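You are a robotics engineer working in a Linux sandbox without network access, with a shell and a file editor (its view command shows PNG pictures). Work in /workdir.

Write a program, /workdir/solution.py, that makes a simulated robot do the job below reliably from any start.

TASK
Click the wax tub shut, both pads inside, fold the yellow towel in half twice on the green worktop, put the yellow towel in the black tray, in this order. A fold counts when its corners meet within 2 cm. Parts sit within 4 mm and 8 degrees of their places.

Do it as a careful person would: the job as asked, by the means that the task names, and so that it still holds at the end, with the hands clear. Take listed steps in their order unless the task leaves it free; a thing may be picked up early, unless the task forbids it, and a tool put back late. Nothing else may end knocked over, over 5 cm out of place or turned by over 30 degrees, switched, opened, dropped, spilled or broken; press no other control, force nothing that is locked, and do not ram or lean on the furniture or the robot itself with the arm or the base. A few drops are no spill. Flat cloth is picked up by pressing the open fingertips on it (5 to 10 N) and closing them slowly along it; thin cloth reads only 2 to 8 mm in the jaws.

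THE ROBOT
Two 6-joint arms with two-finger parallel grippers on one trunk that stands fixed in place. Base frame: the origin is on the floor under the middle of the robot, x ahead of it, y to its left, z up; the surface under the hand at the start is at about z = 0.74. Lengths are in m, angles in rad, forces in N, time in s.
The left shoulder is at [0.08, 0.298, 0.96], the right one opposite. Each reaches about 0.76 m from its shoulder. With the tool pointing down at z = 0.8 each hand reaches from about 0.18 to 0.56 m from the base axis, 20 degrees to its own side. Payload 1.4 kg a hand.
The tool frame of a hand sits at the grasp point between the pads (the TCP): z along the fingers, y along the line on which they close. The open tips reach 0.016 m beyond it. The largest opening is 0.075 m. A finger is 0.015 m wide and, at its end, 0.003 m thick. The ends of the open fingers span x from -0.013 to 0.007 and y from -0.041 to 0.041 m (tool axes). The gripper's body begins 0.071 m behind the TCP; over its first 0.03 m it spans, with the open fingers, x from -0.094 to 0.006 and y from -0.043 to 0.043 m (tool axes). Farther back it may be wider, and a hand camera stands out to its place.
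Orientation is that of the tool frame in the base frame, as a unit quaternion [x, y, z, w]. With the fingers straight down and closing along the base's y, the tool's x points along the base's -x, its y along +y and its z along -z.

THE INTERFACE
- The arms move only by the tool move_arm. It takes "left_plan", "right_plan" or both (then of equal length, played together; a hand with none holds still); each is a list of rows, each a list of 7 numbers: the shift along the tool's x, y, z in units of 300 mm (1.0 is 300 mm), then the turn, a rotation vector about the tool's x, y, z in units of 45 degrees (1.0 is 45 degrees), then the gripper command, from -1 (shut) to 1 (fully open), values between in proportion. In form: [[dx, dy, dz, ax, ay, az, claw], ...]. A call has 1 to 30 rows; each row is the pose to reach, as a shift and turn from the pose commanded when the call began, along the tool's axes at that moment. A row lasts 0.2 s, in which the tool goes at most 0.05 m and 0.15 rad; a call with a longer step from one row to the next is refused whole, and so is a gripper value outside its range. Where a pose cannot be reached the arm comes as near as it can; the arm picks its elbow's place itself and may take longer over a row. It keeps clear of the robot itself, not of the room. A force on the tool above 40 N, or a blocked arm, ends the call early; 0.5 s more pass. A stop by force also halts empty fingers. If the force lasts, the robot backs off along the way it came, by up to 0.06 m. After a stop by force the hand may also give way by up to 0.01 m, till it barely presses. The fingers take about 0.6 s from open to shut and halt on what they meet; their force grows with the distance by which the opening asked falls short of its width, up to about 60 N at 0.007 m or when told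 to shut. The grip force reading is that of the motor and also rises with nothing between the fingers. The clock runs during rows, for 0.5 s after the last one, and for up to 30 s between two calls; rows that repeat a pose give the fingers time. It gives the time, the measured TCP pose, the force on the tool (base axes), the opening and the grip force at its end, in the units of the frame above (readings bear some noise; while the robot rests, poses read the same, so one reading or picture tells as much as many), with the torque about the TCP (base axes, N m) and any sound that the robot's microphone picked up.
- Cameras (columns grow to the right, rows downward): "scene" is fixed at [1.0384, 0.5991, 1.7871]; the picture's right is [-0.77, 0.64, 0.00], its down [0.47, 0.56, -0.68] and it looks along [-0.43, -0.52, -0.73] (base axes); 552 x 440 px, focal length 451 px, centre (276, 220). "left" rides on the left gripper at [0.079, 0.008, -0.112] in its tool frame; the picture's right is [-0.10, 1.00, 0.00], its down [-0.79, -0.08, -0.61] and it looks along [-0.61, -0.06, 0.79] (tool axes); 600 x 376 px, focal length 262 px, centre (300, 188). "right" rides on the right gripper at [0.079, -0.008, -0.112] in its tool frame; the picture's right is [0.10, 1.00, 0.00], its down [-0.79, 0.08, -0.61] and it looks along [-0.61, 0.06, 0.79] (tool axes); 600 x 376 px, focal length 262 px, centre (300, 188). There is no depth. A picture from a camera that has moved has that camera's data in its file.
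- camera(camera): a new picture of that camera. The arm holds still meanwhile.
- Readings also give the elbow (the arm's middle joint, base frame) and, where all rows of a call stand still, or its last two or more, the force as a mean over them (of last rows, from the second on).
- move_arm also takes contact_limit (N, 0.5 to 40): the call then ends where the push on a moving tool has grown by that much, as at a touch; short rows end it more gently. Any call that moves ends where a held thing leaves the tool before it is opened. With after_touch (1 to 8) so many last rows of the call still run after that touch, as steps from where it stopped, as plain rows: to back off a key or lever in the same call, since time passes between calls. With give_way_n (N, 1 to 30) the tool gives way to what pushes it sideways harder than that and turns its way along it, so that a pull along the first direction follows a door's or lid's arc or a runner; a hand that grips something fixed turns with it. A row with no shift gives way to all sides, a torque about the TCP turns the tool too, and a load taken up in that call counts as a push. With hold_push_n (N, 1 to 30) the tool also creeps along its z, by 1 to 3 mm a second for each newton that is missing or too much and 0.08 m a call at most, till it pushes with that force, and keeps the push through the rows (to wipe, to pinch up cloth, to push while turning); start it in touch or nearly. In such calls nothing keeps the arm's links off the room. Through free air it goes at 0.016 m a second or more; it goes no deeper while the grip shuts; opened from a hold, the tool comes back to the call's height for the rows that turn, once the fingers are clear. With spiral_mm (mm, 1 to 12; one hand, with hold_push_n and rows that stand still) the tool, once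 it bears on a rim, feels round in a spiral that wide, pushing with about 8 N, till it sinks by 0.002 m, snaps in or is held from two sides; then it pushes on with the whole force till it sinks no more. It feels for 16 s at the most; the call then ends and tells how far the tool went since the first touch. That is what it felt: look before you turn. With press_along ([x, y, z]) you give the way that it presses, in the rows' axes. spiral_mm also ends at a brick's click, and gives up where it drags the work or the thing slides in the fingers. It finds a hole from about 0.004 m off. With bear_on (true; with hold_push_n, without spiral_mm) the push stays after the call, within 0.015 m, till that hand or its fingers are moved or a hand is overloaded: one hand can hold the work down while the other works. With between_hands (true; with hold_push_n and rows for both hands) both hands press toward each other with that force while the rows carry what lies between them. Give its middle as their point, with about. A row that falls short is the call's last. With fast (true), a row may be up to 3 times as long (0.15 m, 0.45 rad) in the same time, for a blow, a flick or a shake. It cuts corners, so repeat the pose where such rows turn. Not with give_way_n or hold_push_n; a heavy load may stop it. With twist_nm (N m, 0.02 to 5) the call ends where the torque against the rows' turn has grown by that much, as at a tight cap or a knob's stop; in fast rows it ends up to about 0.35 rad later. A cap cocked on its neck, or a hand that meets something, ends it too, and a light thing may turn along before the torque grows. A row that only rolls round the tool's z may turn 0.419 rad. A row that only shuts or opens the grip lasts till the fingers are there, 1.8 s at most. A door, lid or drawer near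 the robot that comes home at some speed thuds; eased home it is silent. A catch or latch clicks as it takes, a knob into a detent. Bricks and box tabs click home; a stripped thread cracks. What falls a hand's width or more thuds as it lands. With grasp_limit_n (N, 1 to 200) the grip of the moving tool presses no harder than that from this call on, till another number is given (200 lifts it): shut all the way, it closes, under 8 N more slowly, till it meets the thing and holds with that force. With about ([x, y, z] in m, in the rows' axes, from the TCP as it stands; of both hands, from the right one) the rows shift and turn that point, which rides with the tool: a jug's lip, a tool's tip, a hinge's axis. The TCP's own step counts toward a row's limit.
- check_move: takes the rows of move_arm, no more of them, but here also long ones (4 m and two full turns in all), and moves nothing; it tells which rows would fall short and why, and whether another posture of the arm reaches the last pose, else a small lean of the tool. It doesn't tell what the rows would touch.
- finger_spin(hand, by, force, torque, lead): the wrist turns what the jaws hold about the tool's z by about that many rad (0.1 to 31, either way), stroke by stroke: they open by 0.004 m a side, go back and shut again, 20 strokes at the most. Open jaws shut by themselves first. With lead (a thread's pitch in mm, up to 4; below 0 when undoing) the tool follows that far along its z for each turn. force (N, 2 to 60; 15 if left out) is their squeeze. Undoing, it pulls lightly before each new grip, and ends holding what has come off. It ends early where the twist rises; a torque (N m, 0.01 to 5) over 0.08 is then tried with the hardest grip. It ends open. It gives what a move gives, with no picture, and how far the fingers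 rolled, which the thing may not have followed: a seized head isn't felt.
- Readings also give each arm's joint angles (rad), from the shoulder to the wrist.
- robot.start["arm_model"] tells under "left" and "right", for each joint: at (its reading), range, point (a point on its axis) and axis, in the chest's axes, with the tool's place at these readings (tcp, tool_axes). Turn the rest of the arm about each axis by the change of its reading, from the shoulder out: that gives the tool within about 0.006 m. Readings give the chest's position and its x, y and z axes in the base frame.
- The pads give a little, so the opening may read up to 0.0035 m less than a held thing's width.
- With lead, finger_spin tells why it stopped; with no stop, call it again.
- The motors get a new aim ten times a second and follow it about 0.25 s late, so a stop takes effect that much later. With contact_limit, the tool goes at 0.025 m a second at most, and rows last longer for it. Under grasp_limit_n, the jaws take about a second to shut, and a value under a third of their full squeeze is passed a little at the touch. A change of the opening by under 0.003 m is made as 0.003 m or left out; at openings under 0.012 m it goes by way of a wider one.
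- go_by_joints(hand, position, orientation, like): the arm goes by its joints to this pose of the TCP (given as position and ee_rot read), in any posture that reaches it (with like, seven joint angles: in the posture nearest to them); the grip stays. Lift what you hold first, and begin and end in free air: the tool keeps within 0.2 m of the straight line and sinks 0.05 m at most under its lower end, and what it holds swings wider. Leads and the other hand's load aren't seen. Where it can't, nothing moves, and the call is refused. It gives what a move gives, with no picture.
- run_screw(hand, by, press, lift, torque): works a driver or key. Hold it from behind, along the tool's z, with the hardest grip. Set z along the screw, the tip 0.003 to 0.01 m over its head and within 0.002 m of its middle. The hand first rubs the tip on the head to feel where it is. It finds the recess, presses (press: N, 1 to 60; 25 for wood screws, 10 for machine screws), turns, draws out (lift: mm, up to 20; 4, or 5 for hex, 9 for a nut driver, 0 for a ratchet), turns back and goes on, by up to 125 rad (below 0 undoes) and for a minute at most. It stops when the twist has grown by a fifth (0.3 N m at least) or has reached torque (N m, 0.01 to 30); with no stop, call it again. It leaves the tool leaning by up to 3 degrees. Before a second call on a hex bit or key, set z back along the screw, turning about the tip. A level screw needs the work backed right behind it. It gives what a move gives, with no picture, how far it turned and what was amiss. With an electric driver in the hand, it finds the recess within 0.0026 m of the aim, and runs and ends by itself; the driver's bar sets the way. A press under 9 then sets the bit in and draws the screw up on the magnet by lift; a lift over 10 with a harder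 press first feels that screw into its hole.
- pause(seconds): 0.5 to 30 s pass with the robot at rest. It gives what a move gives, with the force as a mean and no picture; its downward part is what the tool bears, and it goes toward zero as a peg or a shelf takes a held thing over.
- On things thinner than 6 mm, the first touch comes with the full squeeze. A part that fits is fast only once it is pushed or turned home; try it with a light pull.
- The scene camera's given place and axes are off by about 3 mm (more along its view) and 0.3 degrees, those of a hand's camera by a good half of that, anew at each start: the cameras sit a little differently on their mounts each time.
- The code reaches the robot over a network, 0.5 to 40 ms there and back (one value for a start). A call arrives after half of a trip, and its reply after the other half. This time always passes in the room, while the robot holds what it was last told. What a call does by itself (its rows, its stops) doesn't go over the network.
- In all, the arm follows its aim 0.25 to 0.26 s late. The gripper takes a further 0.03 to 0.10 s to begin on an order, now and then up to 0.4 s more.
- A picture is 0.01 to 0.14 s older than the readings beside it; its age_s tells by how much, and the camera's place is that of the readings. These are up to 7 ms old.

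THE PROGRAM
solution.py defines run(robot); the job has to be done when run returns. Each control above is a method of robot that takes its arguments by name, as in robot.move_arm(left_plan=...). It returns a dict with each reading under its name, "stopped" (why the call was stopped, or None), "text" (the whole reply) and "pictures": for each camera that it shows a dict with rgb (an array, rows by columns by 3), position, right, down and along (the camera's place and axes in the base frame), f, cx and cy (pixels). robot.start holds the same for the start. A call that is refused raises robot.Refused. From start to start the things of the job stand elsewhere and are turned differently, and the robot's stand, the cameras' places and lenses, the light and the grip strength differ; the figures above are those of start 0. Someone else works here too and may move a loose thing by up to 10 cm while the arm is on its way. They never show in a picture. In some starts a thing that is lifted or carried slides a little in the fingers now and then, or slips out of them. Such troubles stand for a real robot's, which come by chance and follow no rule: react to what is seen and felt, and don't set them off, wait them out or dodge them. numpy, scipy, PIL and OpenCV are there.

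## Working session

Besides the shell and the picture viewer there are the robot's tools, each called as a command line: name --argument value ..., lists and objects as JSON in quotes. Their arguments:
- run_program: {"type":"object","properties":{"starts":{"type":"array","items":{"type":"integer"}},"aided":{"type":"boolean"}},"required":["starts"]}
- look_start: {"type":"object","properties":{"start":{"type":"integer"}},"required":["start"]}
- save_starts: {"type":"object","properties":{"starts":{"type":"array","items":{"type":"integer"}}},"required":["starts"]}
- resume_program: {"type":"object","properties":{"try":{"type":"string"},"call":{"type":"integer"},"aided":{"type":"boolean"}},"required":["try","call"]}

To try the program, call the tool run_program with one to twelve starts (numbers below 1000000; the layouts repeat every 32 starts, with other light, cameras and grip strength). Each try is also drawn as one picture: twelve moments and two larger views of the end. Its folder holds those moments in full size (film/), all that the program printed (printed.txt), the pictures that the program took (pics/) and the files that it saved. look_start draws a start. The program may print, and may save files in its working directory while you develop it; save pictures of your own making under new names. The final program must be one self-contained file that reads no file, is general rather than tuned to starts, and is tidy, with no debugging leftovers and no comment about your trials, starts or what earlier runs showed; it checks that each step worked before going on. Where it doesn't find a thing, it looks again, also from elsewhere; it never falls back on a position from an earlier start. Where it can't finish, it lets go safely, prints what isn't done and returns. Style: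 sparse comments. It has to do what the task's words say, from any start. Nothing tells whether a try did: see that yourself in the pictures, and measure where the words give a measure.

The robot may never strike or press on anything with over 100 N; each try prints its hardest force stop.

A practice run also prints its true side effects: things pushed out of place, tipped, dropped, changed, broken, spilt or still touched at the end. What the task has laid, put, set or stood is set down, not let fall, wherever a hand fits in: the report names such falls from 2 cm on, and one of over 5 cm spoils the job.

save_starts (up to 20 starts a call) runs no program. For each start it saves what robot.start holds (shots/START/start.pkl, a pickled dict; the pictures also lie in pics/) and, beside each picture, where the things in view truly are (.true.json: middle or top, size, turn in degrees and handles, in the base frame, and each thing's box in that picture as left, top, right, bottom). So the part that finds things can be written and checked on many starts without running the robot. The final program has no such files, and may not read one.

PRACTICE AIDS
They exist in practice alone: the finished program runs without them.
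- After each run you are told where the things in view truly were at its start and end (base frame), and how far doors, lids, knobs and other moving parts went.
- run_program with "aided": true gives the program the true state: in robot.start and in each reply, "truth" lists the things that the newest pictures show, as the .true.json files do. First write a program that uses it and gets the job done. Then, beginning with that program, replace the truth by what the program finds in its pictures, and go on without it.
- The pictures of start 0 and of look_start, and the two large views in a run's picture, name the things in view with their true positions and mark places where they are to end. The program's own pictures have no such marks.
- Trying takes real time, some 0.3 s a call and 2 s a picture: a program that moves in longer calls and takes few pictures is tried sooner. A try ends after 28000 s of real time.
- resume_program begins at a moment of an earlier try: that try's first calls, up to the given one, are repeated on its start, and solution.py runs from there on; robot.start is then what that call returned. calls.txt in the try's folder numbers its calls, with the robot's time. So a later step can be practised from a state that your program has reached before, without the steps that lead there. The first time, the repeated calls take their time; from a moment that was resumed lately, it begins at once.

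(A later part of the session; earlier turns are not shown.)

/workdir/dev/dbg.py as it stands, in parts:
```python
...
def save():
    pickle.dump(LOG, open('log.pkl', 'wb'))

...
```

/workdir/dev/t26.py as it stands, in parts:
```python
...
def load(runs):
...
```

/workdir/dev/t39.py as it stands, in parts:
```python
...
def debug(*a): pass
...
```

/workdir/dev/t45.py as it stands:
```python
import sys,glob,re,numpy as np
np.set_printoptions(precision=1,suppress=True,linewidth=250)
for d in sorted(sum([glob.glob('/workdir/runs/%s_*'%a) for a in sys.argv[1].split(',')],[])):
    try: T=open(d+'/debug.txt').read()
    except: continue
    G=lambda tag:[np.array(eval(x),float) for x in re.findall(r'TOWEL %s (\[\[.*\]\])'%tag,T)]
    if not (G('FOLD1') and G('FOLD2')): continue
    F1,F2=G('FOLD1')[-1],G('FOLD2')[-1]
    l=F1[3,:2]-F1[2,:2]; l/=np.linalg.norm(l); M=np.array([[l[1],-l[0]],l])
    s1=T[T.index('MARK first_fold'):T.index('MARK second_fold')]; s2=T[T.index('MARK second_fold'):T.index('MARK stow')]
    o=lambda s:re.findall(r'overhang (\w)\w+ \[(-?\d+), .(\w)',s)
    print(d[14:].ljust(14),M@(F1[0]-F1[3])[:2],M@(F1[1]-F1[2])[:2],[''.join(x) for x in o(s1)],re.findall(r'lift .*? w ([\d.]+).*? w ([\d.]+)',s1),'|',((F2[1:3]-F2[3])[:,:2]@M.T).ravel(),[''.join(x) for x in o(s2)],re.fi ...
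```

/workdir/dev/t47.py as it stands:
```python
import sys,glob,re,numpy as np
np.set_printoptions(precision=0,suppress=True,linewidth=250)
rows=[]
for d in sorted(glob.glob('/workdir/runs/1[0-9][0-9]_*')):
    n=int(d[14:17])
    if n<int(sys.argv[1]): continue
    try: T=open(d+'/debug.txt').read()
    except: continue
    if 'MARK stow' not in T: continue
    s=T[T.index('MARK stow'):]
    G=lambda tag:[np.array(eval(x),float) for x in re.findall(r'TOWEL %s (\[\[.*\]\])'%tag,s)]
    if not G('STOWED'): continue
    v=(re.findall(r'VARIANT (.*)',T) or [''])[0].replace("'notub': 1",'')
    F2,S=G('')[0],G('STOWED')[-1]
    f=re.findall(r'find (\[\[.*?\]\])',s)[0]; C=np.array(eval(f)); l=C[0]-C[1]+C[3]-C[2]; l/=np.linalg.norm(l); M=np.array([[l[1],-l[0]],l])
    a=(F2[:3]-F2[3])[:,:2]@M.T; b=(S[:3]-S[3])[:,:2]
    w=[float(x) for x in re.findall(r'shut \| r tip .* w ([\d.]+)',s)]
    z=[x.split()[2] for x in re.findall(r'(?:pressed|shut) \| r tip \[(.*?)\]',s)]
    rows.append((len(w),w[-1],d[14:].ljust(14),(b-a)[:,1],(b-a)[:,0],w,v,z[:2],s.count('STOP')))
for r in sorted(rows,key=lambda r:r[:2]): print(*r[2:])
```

run_program --starts '[412,413,429,477,493,553,566,568,571,577,1056,1095]' --aided true

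```text
start 412: the program ran to its end; ended at 131 s after 121 calls; force stops 0; side effects: none; picture: runs/155_start412/film.png
truly, at the start (base frame, m): wax tub middle [0.417, 0.42, 0.772], turned 35.0 degrees; wax pad middle [0.484, 0.191, 0.748], turned 110.0 degrees; wax pad middle [0.418, 0.279, 0.748], turned -163.0 degrees; tub lid middle [0.345, 0.186, 0.747], turned -46.0 degrees; yellow towel middle [0.435, -0.071, 0.744], its own corners [[0.223, 0.053, 0.744], [0.301, -0.281, 0.743], [0.649, -0.204, 0.745], [0.566, 0.142, 0.744]], 98% lying open; green worktop top [0.552, -0.1, 0.74], turned -90.0 degrees; black tray top [0.41, -0.45, 0.744], turned -90.0 degrees; red tray middle [0.31, 0.81, 0.753], turned -90.0 degrees
truly, at the end (base frame, m): wax tub middle [0.417, 0.42, 0.772], turned 35.0 degrees; wax pad middle [0.484, 0.191, 0.748], turned 110.0 degrees; wax pad middle [0.418, 0.279, 0.748], turned -163.0 degrees; tub lid middle [0.345, 0.186, 0.747], turned -46.0 degrees; yellow towel middle [0.416, -0.446, 0.757], its own corners [[0.497, -0.363, 0.753], [0.499, -0.354, 0.758], [0.502, -0.37, 0.764], [0.498, -0.352, 0.748]], 26% lying open; green worktop top [0.552, -0.1, 0.74], turned -90.0 degrees; black tray top [0.41, -0.45, 0.744], turned -90.0 degrees; black tray middle [0.41, -0.45, 0.76], turned -90.0 degrees

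start 413: the program ran to its end; ended at 137 s after 121 calls; force stops 0; side effects: none; picture: runs/155_start413/film.png
truly, at the start (base frame, m): wax tub middle [0.272, 0.275, 0.772], turned 92.0 degrees; wax pad middle [0.361, 0.343, 0.748], turned -69.0 degrees; wax pad middle [0.405, 0.44, 0.748], turned 161.0 degrees; tub lid middle [0.303, 0.457, 0.747], turned -2.0 degrees; yellow towel middle [0.467, 0.083, 0.744], its own corners [[0.27, 0.229, 0.744], [0.311, -0.111, 0.743], [0.666, -0.072, 0.745], [0.621, 0.281, 0.744]], 98% lying open; green worktop top [0.502, 0.05, 0.74], turned -90.0 degrees; black tray top [0.36, -0.3, 0.744], turned -90.0 degrees; black tray middle [0.36, -0.3, 0.76], turned -90.0 degrees
truly, at the end (base frame, m): wax tub middle [0.272, 0.275, 0.772], turned 92.0 degrees; wax pad middle [0.361, 0.343, 0.748], turned -69.0 degrees; wax pad middle [0.405, 0.44, 0.748], turned 161.0 degrees; tub lid middle [0.303, 0.457, 0.747], turned -2.0 degrees; yellow towel middle [0.362, -0.298, 0.757], its own corners [[0.434, -0.212, 0.753], [0.44, -0.201, 0.756], [0.443, -0.212, 0.763], [0.441, -0.202, 0.748]], 25% lying open; green worktop top [0.502, 0.05, 0.74], turned -90.0 degrees; black tray top [0.36, -0.3, 0.744], turned -90.0 degrees; black tray middle [0.36, -0.3, 0.76], turned -90.0 degrees

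start 429: the program ran to its end; ended at 169 s after 146 calls; force stops 0; side effects: none; picture: runs/155_start429/film.png
truly, at the start (base frame, m): wax tub middle [0.321, 0.298, 0.772], turned 103.0 degrees; wax pad middle [0.533, 0.477, 0.748], turned 91.0 degrees; wax pad middle [0.515, 0.34, 0.748], turned 45.0 degrees; tub lid middle [0.343, 0.492, 0.747], turned -7.0 degrees; yellow towel middle [0.552, 0.073, 0.744], its own corners [[0.38, 0.248, 0.744], [0.368, -0.095, 0.743], [0.725, -0.111, 0.745], [0.734, 0.245, 0.744]], 98% lying open; green worktop top [0.602, 0.05, 0.74], turned -90.0 degrees; black tray top [0.46, -0.3, 0.744], turned -90.0 degrees; black tray middle [0.46, -0.3, 0.76], turned -90.0 degrees
truly, at the end (base frame, m): wax tub middle [0.321, 0.298, 0.772], turned 103.0 degrees; wax pad middle [0.533, 0.477, 0.748], turned 91.0 degrees; wax pad middle [0.515, 0.34, 0.748], turned 45.0 degrees; tub lid middle [0.343, 0.492, 0.747], turned -7.0 degrees; yellow towel middle [0.455, -0.301, 0.756], its own corners [[0.525, -0.206, 0.752], [0.53, -0.199, 0.756], [0.533, -0.214, 0.765], [0.526, -0.206, 0.747]], 26% lying open; green worktop top [0.602, 0.05, 0.74], turned -90.0 degrees; black tray top [0.46, -0.3, 0.744], turned -90.0 degrees; black tray middle [0.46, -0.3, 0.76], turned -90.0 degrees

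start 477: the program ran to its end; ended at 159 s after 124 calls; force stops 0; side effects: none; picture: runs/155_start477/film.png
truly, at the start (base frame, m): wax tub middle [0.272, 0.275, 0.772], turned 92.0 degrees; wax pad middle [0.361, 0.343, 0.748], turned -69.0 degrees; wax pad middle [0.405, 0.44, 0.748], turned 161.0 degrees; tub lid middle [0.303, 0.457, 0.747], turned -2.0 degrees; yellow towel middle [0.467, 0.083, 0.744], its own corners [[0.27, 0.229, 0.744], [0.311, -0.111, 0.743], [0.666, -0.072, 0.745], [0.621, 0.281, 0.744]], 98% lying open; green worktop top [0.502, 0.05, 0.74], turned -90.0 degrees; black tray top [0.36, -0.3, 0.744], turned -90.0 degrees; black tray middle [0.36, -0.3, 0.76], turned -90.0 degrees
truly, at the end (base frame, m): wax tub middle [0.272, 0.275, 0.772], turned 92.0 degrees; wax pad middle [0.361, 0.343, 0.748], turned -69.0 degrees; wax pad middle [0.405, 0.44, 0.748], turned 161.0 degrees; tub lid middle [0.303, 0.457, 0.747], turned -2.0 degrees; yellow towel middle [0.362, -0.295, 0.756], its own corners [[0.436, -0.201, 0.752], [0.441, -0.198, 0.756], [0.44, -0.209, 0.765], [0.438, -0.203, 0.747]], 26% lying open; green worktop top [0.502, 0.05, 0.74], turned -90.0 degrees; black tray top [0.36, -0.3, 0.744], turned -90.0 degrees; black tray middle [0.36, -0.3, 0.76], turned -90.0 degrees

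start 493: the program ran to its end; ended at 148 s after 124 calls; force stops 0; side effects: none; picture: runs/155_start493/film.png
truly, at the start (base frame, m): wax tub middle [0.321, 0.298, 0.772], turned 103.0 degrees; wax pad middle [0.533, 0.477, 0.748], turned 91.0 degrees; wax pad middle [0.515, 0.34, 0.748], turned 45.0 degrees; tub lid middle [0.343, 0.492, 0.747], turned -7.0 degrees; yellow towel middle [0.552, 0.073, 0.744], its own corners [[0.38, 0.248, 0.744], [0.368, -0.095, 0.743], [0.725, -0.111, 0.745], [0.734, 0.245, 0.744]], 98% lying open; green worktop top [0.602, 0.05, 0.74], turned -90.0 degrees; black tray top [0.46, -0.3, 0.744], turned -90.0 degrees; black tray middle [0.46, -0.3, 0.76], turned -90.0 degrees
truly, at the end (base frame, m): wax tub middle [0.321, 0.298, 0.772], turned 103.0 degrees; wax pad middle [0.533, 0.477, 0.748], turned 91.0 degrees; wax pad middle [0.515, 0.34, 0.748], turned 45.0 degrees; tub lid middle [0.343, 0.492, 0.747], turned -7.0 degrees; yellow towel middle [0.46, -0.296, 0.756], its own corners [[0.535, -0.21, 0.753], [0.539, -0.199, 0.752], [0.543, -0.213, 0.764], [0.539, -0.201, 0.747]], 25% lying open; green worktop top [0.602, 0.05, 0.74], turned -90.0 degrees; black tray top [0.46, -0.3, 0.744], turned -90.0 degrees; black tray middle [0.46, -0.3, 0.76], turned -90.0 degrees

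start 553: the program ran to its end; ended at 141 s after 123 calls; force stops 0; side effects: none; picture: runs/155_start553/film.png
truly, at the start (base frame, m): wax tub middle [0.337, 0.311, 0.772], turned 58.0 degrees; wax pad middle [0.194, 0.422, 0.748], turned -1.0 degrees; wax pad middle [0.479, 0.297, 0.748], turned -117.0 degrees; tub lid middle [0.306, 0.437, 0.747], turned -92.0 degrees; yellow towel middle [0.501, 0.014, 0.744], its own corners [[0.3, 0.155, 0.744], [0.351, -0.185, 0.743], [0.704, -0.135, 0.745], [0.649, 0.216, 0.744]], 97% lying open; green worktop top [0.502, 0.0, 0.74], turned -90.0 degrees; black tray top [0.36, -0.35, 0.744], turned -90.0 degrees; black tray middle [0.36, -0.35, 0.76], turned -90.0 degrees
truly, at the end (base frame, m): wax tub middle [0.337, 0.311, 0.772], turned 58.0 degrees; wax pad middle [0.194, 0.422, 0.748], turned -1.0 degrees; wax pad middle [0.479, 0.297, 0.748], turned -117.0 degrees; tub lid middle [0.306, 0.437, 0.747], turned -92.0 degrees; yellow towel middle [0.359, -0.339, 0.756], its own corners [[0.43, -0.245, 0.753], [0.439, -0.244, 0.755], [0.44, -0.257, 0.765], [0.434, -0.241, 0.747]], 26% lying open; green worktop top [0.502, 0.0, 0.74], turned -90.0 degrees; black tray top [0.36, -0.35, 0.744], turned -90.0 degrees; black tray middle [0.36, -0.35, 0.76], turned -90.0 degrees

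start 566: the program ran to its end; ended at 151 s after 125 calls; force stops 0; side effects: none; picture: runs/155_start566/film.png
truly, at the start (base frame, m): wax tub middle [0.308, 0.513, 0.772], turned -179.0 degrees; wax pad middle [0.348, 0.246, 0.748], turned 36.0 degrees; wax pad middle [0.491, 0.424, 0.748], turned 131.0 degrees; tub lid middle [0.335, 0.374, 0.747], turned -47.0 degrees; yellow towel middle [0.431, 0.003, 0.744], its own corners [[0.233, 0.148, 0.744], [0.276, -0.192, 0.743], [0.631, -0.151, 0.745], [0.584, 0.202, 0.744]], 98% lying open; green worktop top [0.502, 0.0, 0.74], turned -90.0 degrees; black tray top [0.36, -0.35, 0.744], turned -90.0 degrees
truly, at the end (base frame, m): wax tub middle [0.308, 0.513, 0.772], turned -179.0 degrees; wax pad middle [0.348, 0.246, 0.748], turned 36.0 degrees; wax pad middle [0.491, 0.424, 0.748], turned 131.0 degrees; tub lid middle [0.335, 0.374, 0.747], turned -47.0 degrees; yellow towel middle [0.362, -0.344, 0.757], its own corners [[0.44, -0.259, 0.753], [0.445, -0.253, 0.755], [0.446, -0.262, 0.764], [0.446, -0.252, 0.748]], 25% lying open; green worktop top [0.502, 0.0, 0.74], turned -90.0 degrees; black tray top [0.36, -0.35, 0.744], turned -90.0 degrees; black tray middle [0.36, -0.35, 0.76], turned -90.0 degrees

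start 568: the program ran to its end; ended at 139 s after 121 calls; force stops 0; side effects: none; picture: runs/155_start568/film.png
truly, at the start (base frame, m): wax tub middle [0.499, 0.211, 0.772], turned -107.0 degrees; wax pad middle [0.4, 0.306, 0.748], turned -57.0 degrees; wax pad middle [0.279, 0.285, 0.748], turned 52.0 degrees; tub lid middle [0.35, 0.464, 0.747], turned 10.0 degrees; yellow towel middle [0.448, -0.032, 0.744], its own corners [[0.251, 0.113, 0.744], [0.293, -0.227, 0.743], [0.647, -0.186, 0.745], [0.601, 0.167, 0.744]], 98% lying open; green worktop top [0.552, -0.05, 0.74], turned -90.0 degrees; black tray top [0.41, -0.4, 0.744], turned -90.0 degrees
truly, at the end (base frame, m): wax tub middle [0.499, 0.211, 0.772], turned -107.0 degrees; wax pad middle [0.4, 0.306, 0.748], turned -57.0 degrees; wax pad middle [0.279, 0.285, 0.748], turned 52.0 degrees; tub lid middle [0.35, 0.464, 0.747], turned 10.0 degrees; yellow towel middle [0.414, -0.401, 0.756], its own corners [[0.49, -0.31, 0.752], [0.49, -0.304, 0.756], [0.495, -0.315, 0.766], [0.496, -0.311, 0.747]], 26% lying open; green worktop top [0.552, -0.05, 0.74], turned -90.0 degrees; black tray top [0.41, -0.4, 0.744], turned -90.0 degrees; black tray middle [0.41, -0.4, 0.76], turned -90.0 degrees

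start 571: the program ran to its end; ended at 146 s after 118 calls; force stops 0; side effects: none; picture: runs/155_start571/film.png
truly, at the start (base frame, m): wax tub middle [0.435, 0.223, 0.772], turned -26.0 degrees; wax pad middle [0.321, 0.062, 0.748], turned -19.0 degrees; wax pad middle [0.578, 0.117, 0.748], turned -74.0 degrees; tub lid middle [0.398, 0.321, 0.747], turned 70.0 degrees; yellow towel middle [0.509, -0.138, 0.744], its own corners [[0.297, -0.015, 0.744], [0.376, -0.349, 0.743], [0.724, -0.269, 0.745], [0.639, 0.076, 0.744]], 98% lying open; green worktop top [0.552, -0.15, 0.74], turned -90.0 degrees; black tray top [0.41, -0.5, 0.744], turned -90.0 degrees; red tray middle [0.31, 0.76, 0.753], turned -90.0 degrees; black tray middle [0.41, -0.5, 0.76], turned -90.0 degrees
truly, at the end (base frame, m): wax tub middle [0.435, 0.223, 0.772], turned -26.0 degrees; wax pad middle [0.321, 0.062, 0.748], turned -19.0 degrees; wax pad middle [0.578, 0.117, 0.748], turned -74.0 degrees; tub lid middle [0.398, 0.321, 0.747], turned 70.0 degrees; yellow towel middle [0.41, -0.5, 0.756], its own corners [[0.489, -0.415, 0.753], [0.487, -0.408, 0.757], [0.502, -0.421, 0.763], [0.498, -0.412, 0.748]], 26% lying open; green worktop top [0.552, -0.15, 0.74], turned -90.0 degrees; black tray top [0.41, -0.5, 0.744], turned -90.0 degrees; black tray middle [0.41, -0.5, 0.76], turned -90.0 degrees; red tray middle [0.31, 0.76, 0.753], turned -90.0 degrees

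start 577: the program ran to its end; ended at 140 s after 124 calls; force stops 0; side effects: none; picture: runs/155_start577/film.png
truly, at the start (base frame, m): wax tub middle [0.473, 0.49, 0.772], turned -164.0 degrees; wax pad middle [0.36, 0.364, 0.748], turned -97.0 degrees; wax pad middle [0.516, 0.244, 0.748], turned 112.0 degrees; tub lid middle [0.497, 0.383, 0.747], turned -170.0 degrees; yellow towel middle [0.548, 0.026, 0.744], its own corners [[0.344, 0.162, 0.744], [0.402, -0.176, 0.743], [0.754, -0.119, 0.745], [0.692, 0.231, 0.744]], 98% lying open; green worktop top [0.652, 0.0, 0.74], turned -90.0 degrees; black tray top [0.51, -0.35, 0.744], turned -90.0 degrees
truly, at the end (base frame, m): wax tub middle [0.473, 0.49, 0.772], turned -164.0 degrees; wax pad middle [0.36, 0.364, 0.748], turned -97.0 degrees; wax pad middle [0.516, 0.244, 0.748], turned 112.0 degrees; tub lid middle [0.497, 0.383, 0.747], turned -170.0 degrees; yellow towel middle [0.512, -0.347, 0.756], its own corners [[0.582, -0.248, 0.752], [0.581, -0.243, 0.758], [0.587, -0.256, 0.764], [0.584, -0.25, 0.747]], 26% lying open; green worktop top [0.652, 0.0, 0.74], turned -90.0 degrees; black tray top [0.51, -0.35, 0.744], turned -90.0 degrees; black tray middle [0.51, -0.35, 0.76], turned -90.0 degrees

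start 1056: the program ran to its end; ended at 142 s after 122 calls; force stops 0; side effects: none; picture: runs/155_start1056/film.png
truly, at the start (base frame, m): wax tub middle [0.521, 0.421, 0.772], turned -122.0 degrees; wax pad middle [0.546, 0.19, 0.748], turned -23.0 degrees; wax pad middle [0.328, 0.356, 0.748], turned 1.0 degrees; tub lid middle [0.442, 0.222, 0.747], turned 128.0 degrees; yellow towel middle [0.498, -0.047, 0.744], its own corners [[0.304, 0.104, 0.744], [0.338, -0.238, 0.743], [0.693, -0.206, 0.745], [0.656, 0.147, 0.744]], 97% lying open; green worktop top [0.602, -0.05, 0.74], turned -90.0 degrees; black tray top [0.46, -0.4, 0.744], turned -90.0 degrees
truly, at the end (base frame, m): wax tub middle [0.521, 0.421, 0.772], turned -122.0 degrees; wax pad middle [0.546, 0.19, 0.748], turned -23.0 degrees; wax pad middle [0.328, 0.356, 0.748], turned 1.0 degrees; tub lid middle [0.442, 0.222, 0.747], turned 128.0 degrees; yellow towel middle [0.462, -0.396, 0.756], its own corners [[0.539, -0.301, 0.752], [0.538, -0.298, 0.758], [0.541, -0.311, 0.764], [0.539, -0.304, 0.747]], 26% lying open; green worktop top [0.602, -0.05, 0.74], turned -90.0 degrees; black tray top [0.46, -0.4, 0.744], turned -90.0 degrees; black tray middle [0.46, -0.4, 0.76], turned -90.0 degrees

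start 1095: the program ran to its end; ended at 138 s after 120 calls; force stops 0; side effects: none; picture: runs/155_start1095/film.png
truly, at the start (base frame, m): wax tub middle [0.348, 0.074, 0.772], turned -9.0 degrees; wax pad middle [0.602, 0.16, 0.748], turned -11.0 degrees; wax pad middle [0.492, 0.323, 0.748], turned -154.0 degrees; tub lid middle [0.326, 0.177, 0.747], turned -41.0 degrees; yellow towel middle [0.472, -0.128, 0.744], its own corners [[0.272, 0.014, 0.744], [0.32, -0.326, 0.743], [0.674, -0.278, 0.745], [0.621, 0.073, 0.744]], 98% lying open; green worktop top [0.602, -0.15, 0.74], turned -90.0 degrees; black tray top [0.46, -0.5, 0.744], turned -90.0 degrees
truly, at the end (base frame, m): wax tub middle [0.348, 0.074, 0.772], turned -9.0 degrees; wax pad middle [0.602, 0.16, 0.748], turned -11.0 degrees; wax pad middle [0.492, 0.323, 0.748], turned -154.0 degrees; tub lid middle [0.326, 0.177, 0.747], turned -41.0 degrees; yellow towel middle [0.462, -0.498, 0.757], its own corners [[0.536, -0.41, 0.752], [0.54, -0.398, 0.751], [0.544, -0.406, 0.762], [0.539, -0.41, 0.747]], 26% lying open; green worktop top [0.602, -0.15, 0.74], turned -90.0 degrees; black tray top [0.46, -0.5, 0.744], turned -90.0 degrees; black tray middle [0.46, -0.5, 0.76], turned -90.0 degrees; red tray middle [0.36, 0.76, 0.753], turned -90.0 degrees
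```

```bash
cd /workdir && python3 dev/t47.py 155; python3 dev/t42.py 155 3
```

```text
155_start412   [-12. -11. -15.] [-3. -0.  5.] [11.2] {, 'grip': (0.028, 0.058, 0.17), 'least': (0.008, 0.0077)} ['744.7', '749.8'] 0
155_start493   [-7. -3. -7.] [-2.  8.  9.] [11.4] {, 'grip': (0.028, 0.058, 0.17), 'least': (0.008, 0.0077)} ['743.7', '749.8'] 0
155_start553   [ -6.  -8. -16.] [-0.  0. 10.] [11.5] {, 'grip': (0.028, 0.058, 0.17), 'least': (0.008, 0.0077)} ['745.5', '749.3'] 0
155_start413   [-12.  -7.  -9.] [-3. -3.  0.] [11.8] {, 'grip': (0.028, 0.058, 0.17), 'least': (0.008, 0.0077)} ['742.9', '746.7'] 0
155_start566   [-11.  -7. -16.] [-4. -1.  5.] [11.8] {, 'grip': (0.028, 0.058, 0.17), 'least': (0.008, 0.0077)} ['743.5', '749.8'] 0
155_start477   [-1.  2. -4.] [ 1. -0. 10.] [13.1] {, 'grip': (0.028, 0.058, 0.17), 'least': (0.008, 0.0077)} ['744.5', '748.7'] 0
155_start571   [-6.  1. -2.] [11.  5. 10.] [13.3] {, 'grip': (0.028, 0.058, 0.17), 'least': (0.008, 0.0077)} ['746.1', '752.5'] 0
155_start1056  [ 0.  1. -4.] [-0.  3.  9.] [13.4] {, 'grip': (0.028, 0.058, 0.17), 'least': (0.008, 0.0077)} ['746.6', '750.6'] 0
155_start429   [ 0.  3. -1.] [-0.  0.  8.] [13.4] {, 'grip': (0.028, 0.058, 0.17), 'least': (0.008, 0.0077)} ['743.1', '749.8'] 0
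155_start577   [2. 6. 5.] [-0.  4.  6.] [13.9] {, 'grip': (0.028, 0.058, 0.17), 'least': (0.008, 0.0077)} ['745.6', '752.2'] 0
155_start568   [ 1.  1. -2.] [0. 6. 9.] [14.0] {, 'grip': (0.028, 0.058, 0.17), 'least': (0.008, 0.0077)} ['743.6', '749.3'] 0
155_start1095  [-1.  8.  3.] [ 2. -1.  7.] [14.2] {, 'grip': (0.028, 0.058, 0.17), 'least': (0.008, 0.0077)} ['746.8', '749.9'] 0
                Ax1   Ay1   Bx1   By1   Ax2   Ay2   Bx2   By2   Cx2   Cy2    Ax    Ay    Bx    By    Cx    Cy    m1    m2    mS  m2_3  mS_3
 12 over 20: [3 1 0 7 5]
155_start571    -24     3    -9    12   -21     1   -16     1    -5    -8    -9    -3   -11     4     4    -9    24    21    20    22    21
155_start412     -1     1     1     9     2     1     1     9    -1    -3    -1   -11     1    -2     4   -18     9    12    18    19    24
155_start553     -4     2    10    18    -4     3     5     5    -4     1    -4    -4     5    -3     6   -16    20    10    17    19    25
mean           -4.8   1.4   2.8  13.3  -3.8   1.4  -2.6   4.7  -4.2  -2.9  -3.8  -3.0  -0.8   3.8   3.2  -8.5  15.2  11.4  14.3  20.3  20.1
sd              6.0   1.5   5.4   3.3   5.5   1.7   6.7   2.2   3.2   4.2   2.6   4.9   4.2   4.3   2.2   5.4   5.0   3.3   2.9   1.6   2.4
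```

```bash
cd /workdir && cat > dev/t48.py <<'E'
import sys,pickle,re,numpy as np
from PIL import Image,ImageDraw
ims=[]
for spec in sys.argv[1:]:
    d,hand=spec.split(':'); d='/workdir/runs/'+d.replace('_','_start')
    T=open(d+'/debug.txt').read(); s=T[T.index('MARK first_fold'):T.index('MARK second_fold')]
    L=[x for x in pickle.load(open(d+'/log.pkl','rb')) if x[0]=='pic' and x[1]==hand]
    for tag in ('lift','laid','FOLD1'):
        t=float(re.findall(r'([\d.]+) +TOWEL %s'%tag,s)[-1]); x=min(L,key=lambda x:abs(x[5]-t))
        im=Image.fromarray(x[2]['rgb']); ImageDraw.Draw(im).text((5,5),spec+' '+tag,fill=(255,0,0)); ims.append(im.crop((50,0,550,300)))
W=Image.new('RGB',(1500,300*len(ims)//3))
for i,m in enumerate(ims): W.paste(m,(500*(i%3),300*(i//3)))
W.save('/tmp/v.png')
E
python3 dev/t48.py 155_571:left 148_307:left 125_428:left 154_576:left; python3 dev/t45.py 155
```

```text
155_start1056  [-1.6  4.2] [ 3.1 11.8] ['l8h', 'r-4h'] [('3.8', '3.6')] | [-4.5  5.4 -7.3 -3.3] ['r6h'] ['6.5']
155_start1095  [-5.1 -0.3] [ 0.3 16.1] ['l-3h', 'r1h'] [('3.8', '2.4')] | [ 1.6  3.8 -1.8  1.3] ['r16h'] ['7.0']
155_start412   [-0.7  1.2] [1.1 9. ] ['l8h', 'r9h'] [('4.0', '3.3')] | [ 1.1  9.  -0.7 -2.9] ['r11h'] ['7.6']
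155_start413   [-3.9  1.4] [ 3.3 11.7] ['l7h', 'r1h'] [('4.0', '3.2')] | [ 2.9  7.7  1.9 -1.2] ['r14h'] ['6.4']
155_start429   [-2.  1.] [ 5. 10.] ['l-1h', 'r1h'] [('4.0', '3.7')] | [ 4.  4. -1. -7.] ['r9h'] ['8.4']
155_start477   [-2.7  2.3] [14.3 18.5] ['l8h', 'r6h'] [('3.0', '2.9')] | [ 3.3  2.6 -8.3 -2. ] ['r21h'] ['6.1']
155_start493   [-3.  -1.1] [1.8 9. ] ['l-3h', 'r10h'] [('4.8', '2.5')] | [-8.1  4.8 -4.9 -5.1] ['r19h'] ['7.2']
155_start553   [-3.8  1.6] [ 9.8 17.7] ['l6h', 'r0h'] [('4.0', '4.3')] | [ 4.9  5.3 -4.   0.6] ['r17h'] ['6.5']
155_start566   [-3.6  3.5] [ 3.8 14.7] ['l-1h', 'r2h'] [('4.2', '2.7')] | [-0.3  6.1 -5.4  5.7] ['r15h'] ['6.1']
155_start568   [-6.1 -0.2] [-0.7 17.2] ['l-3h', 'r-2h'] [('4.6', '4.2')] | [-12.5   4.7  -9.4  -2.8] ['r4h'] ['7.0']
155_start571   [-24.2   2.7] [-9.1 11.9] ['l-9h', 'r-13h'] [('2.6', '2.6')] | [-16.2   1.5  -5.4  -7.8] ['r10h'] ['6.1']
155_start577   [-1.   0.2] [ 0.8 12. ] ['l-1h', 'r4h'] [('4.0', '3.1')] | [ -6.9   1.1  -3.6 -10.6] ['r17h'] ['5.9']
```

View /tmp/v.png

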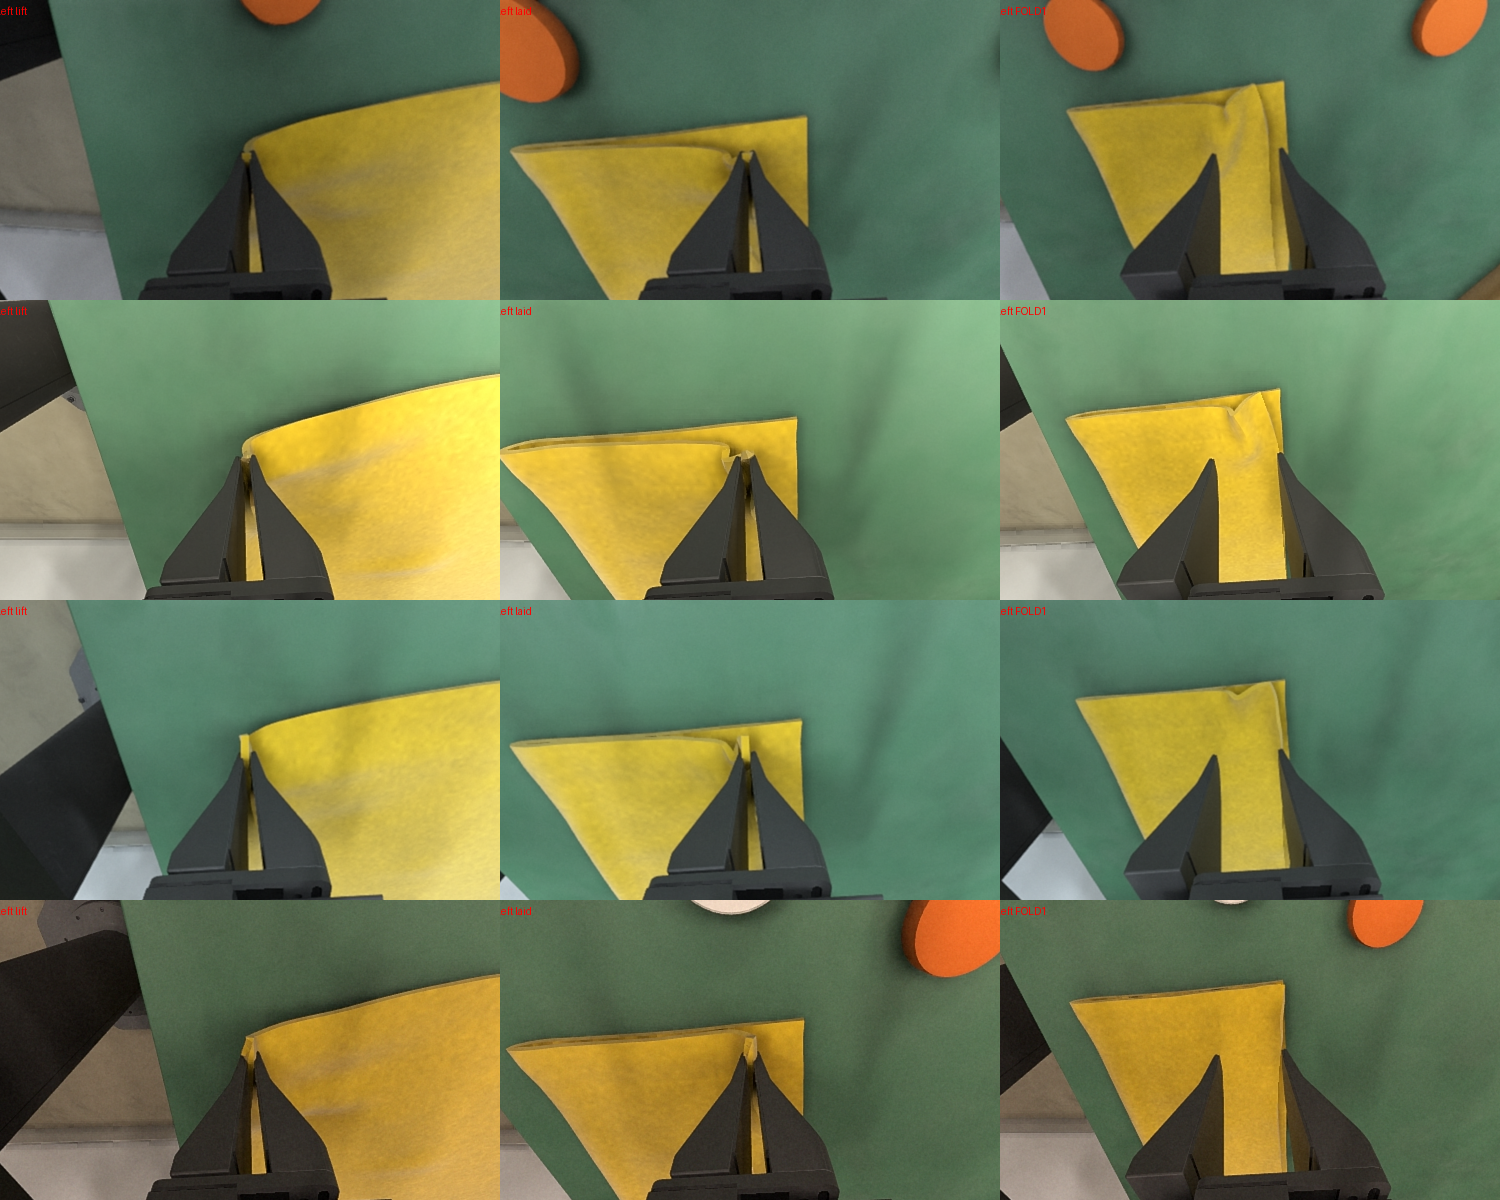

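```bash
cd /workdir && python3 dev/t48.py 155_477:right 155_553:right 154_570:right 155_412:right; cat src/f_stroke.py; python3 dev/t46.py 155 0 | tail -17
```

```text
def run(robot):
    import glob
    best = None
    for d in glob.glob('/workdir/runs/*/'):
        if any(d.rstrip('/').endswith(k) for k in eval(open('/workdir/dev/cases.txt').read())):
            last = float(open(d + 'calls.txt').read().split('\n')[-2].split()[1])
            if abs(last - robot.start['clock']) < 0.3: best = d
    rig, state = restore(robot, best + 'state_stow.pkl')
    rig.robot = robot
    debug('RESTORED', best)
    P.update(variant(key=best.rstrip('/').split('/')[-1]))
    rig.take(robot.pause(seconds=0.5))
    for a in rig.arms: a.sent, a.adrift, a.opening = a.motor, True, a.width; a.q = a.motor
    arm = rig.right
    tray = find_tray(rig.look())
    C = tw(rig, 'before')
    ahead, left = way(tray[1]), way(tray[1] + np.pi / 2)
    R = facing(tray[1])
    for (dx, dy, z, length, opening) in P['strokes']:
        p = at(C[2] - ahead * dx - left * dy, 0.744 + z)
        Rr = arm.leaning(p + UP * 0.04, R, arm.bearing(p))
        rig.move({arm: [(at(p, 0.86), Rr)]}, opening=opening)
        rig.move({arm: [(at(p, 0.78), Rr)]})
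        rig.move({arm: [(p, Rr)]}, step=0.005)
        show(rig, 'down', [arm])
        rig.move({arm: [(p + left * length, Rr)]}, step=0.003)
        show(rig, 'stroked', [arm])
        rig.move({arm: [(at(arm.p, 0.84), Rr)]}, step=0.012)
        rig.look(arm)
        N = tw(rig, 'after')
        debug('STROKE', (dx, dy, z, length), 'moved', mm(N - C).astype(int).tolist(), 'rel', mm(N - N[3])[:3].astype(int).tolist())
        C = N
hand 1 : tip-corner at press | corner-tip lift | corner-tip laid | tip-far laid | final | w
155_start412      5   14   -1 |    0  -13    0 |   -0  -15    0 |  -33   26 |    1    9 |   33 
155_start493      1   16   -2 |    5  -12   -2 |    3  -11   -1 |  -36   25 |    2    9 |   25 
155_start429      4   10   -3 |    2   -9   -3 |    2   -8   -2 |  -34   19 |    5   10 |   37 
155_start413      8   12   -3 |    1  -11    2 |    0  -11    3 |  -27   25 |    3   12 |   32 
155_start1056     5   13   -1 |    1  -12   -3 |   -0  -12   -4 |  -35   25 |    3   12 |   36 
155_start571      3   18   -0 |   -4  -12    7 |   -4  -14    7 |  -36   29 |   -9   12 |   26 
155_start577      7   13   -1 |    0  -11    0 |    1  -10    0 |  -37   24 |    1   12 |   31 
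155_start566      7   14   -2 |   -1  -13    0 |   -2  -13   -1 |  -32   29 |    4   15 |   27 resq
155_start1095     5   13   -0 |   -4  -10   -2 |   -5   -8   -4 |  -31   28 |    0   16 |   24 resq
155_start568      5   11   -2 |    0   -8    0 |   -2  -10   -1 |  -34   29 |   -1   17 |   42 resq
155_start553      5   14   -1 |    1  -13    1 |   -0  -14    0 |  -35   28 |   10   18 |   43 resq
155_start477      4   11   -0 |    2   -9   -2 |    1   -9   -3 |  -29   24 |   14   18 |   29 
[  4.9  13.1  -1.4   0.2 -11.    0.   -0.6 -11.3  -0.3 -33.2  25.8   2.8  13.3  32.1]
[1.9 2.1 0.9 2.6 1.5 2.6 2.2 2.5 2.9 2.9 2.8 5.4 3.3 6.1]
[[ 0.17 -0.58 -0.06  0.57  0.15 -0.63  0.48  0.27 -0.61  0.39 -0.36  1.    0.43  0.28]
 [ 0.23 -0.28  0.32 -0.22  0.4  -0.07 -0.41  0.22 -0.28  0.29  0.46  0.43  1.    0.23]]
```

View /tmp/v.png

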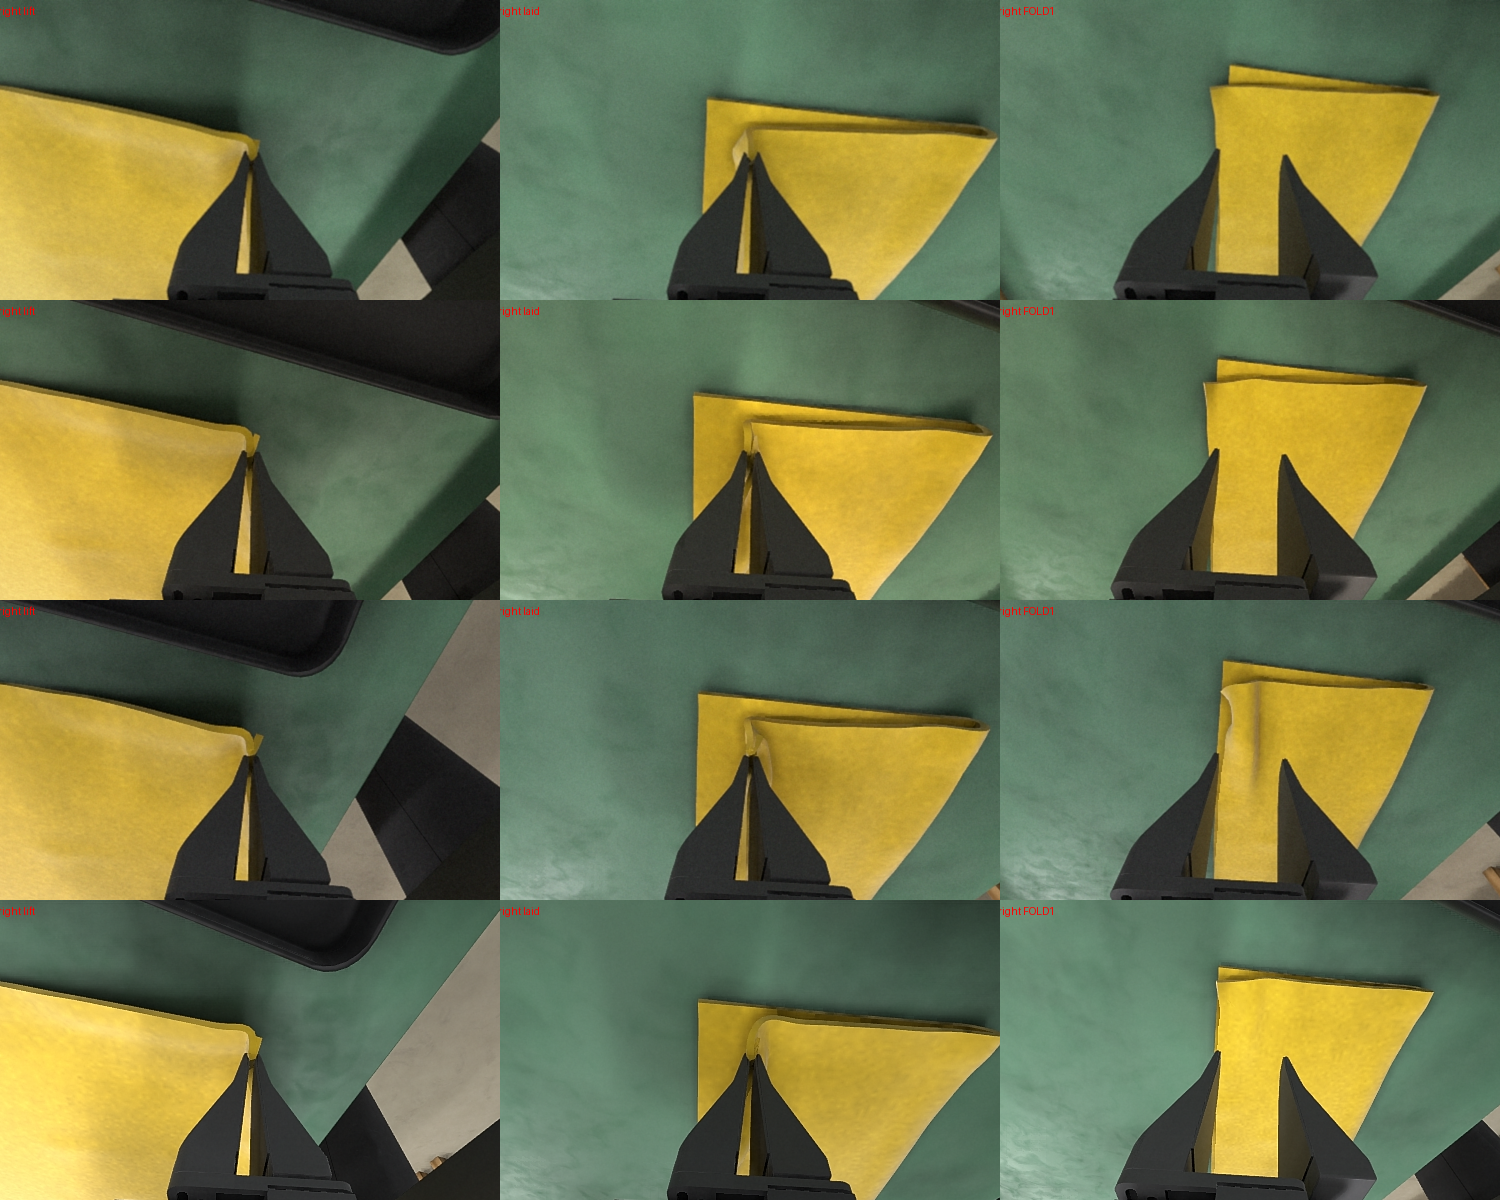

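```bash
cd /workdir && echo "{'all': dict(notub=1, grip=(0.028, 0.068, 0.22), least=(0.008, 0.0077))}" > dev/variants.txt
```

```text
(no output)
```

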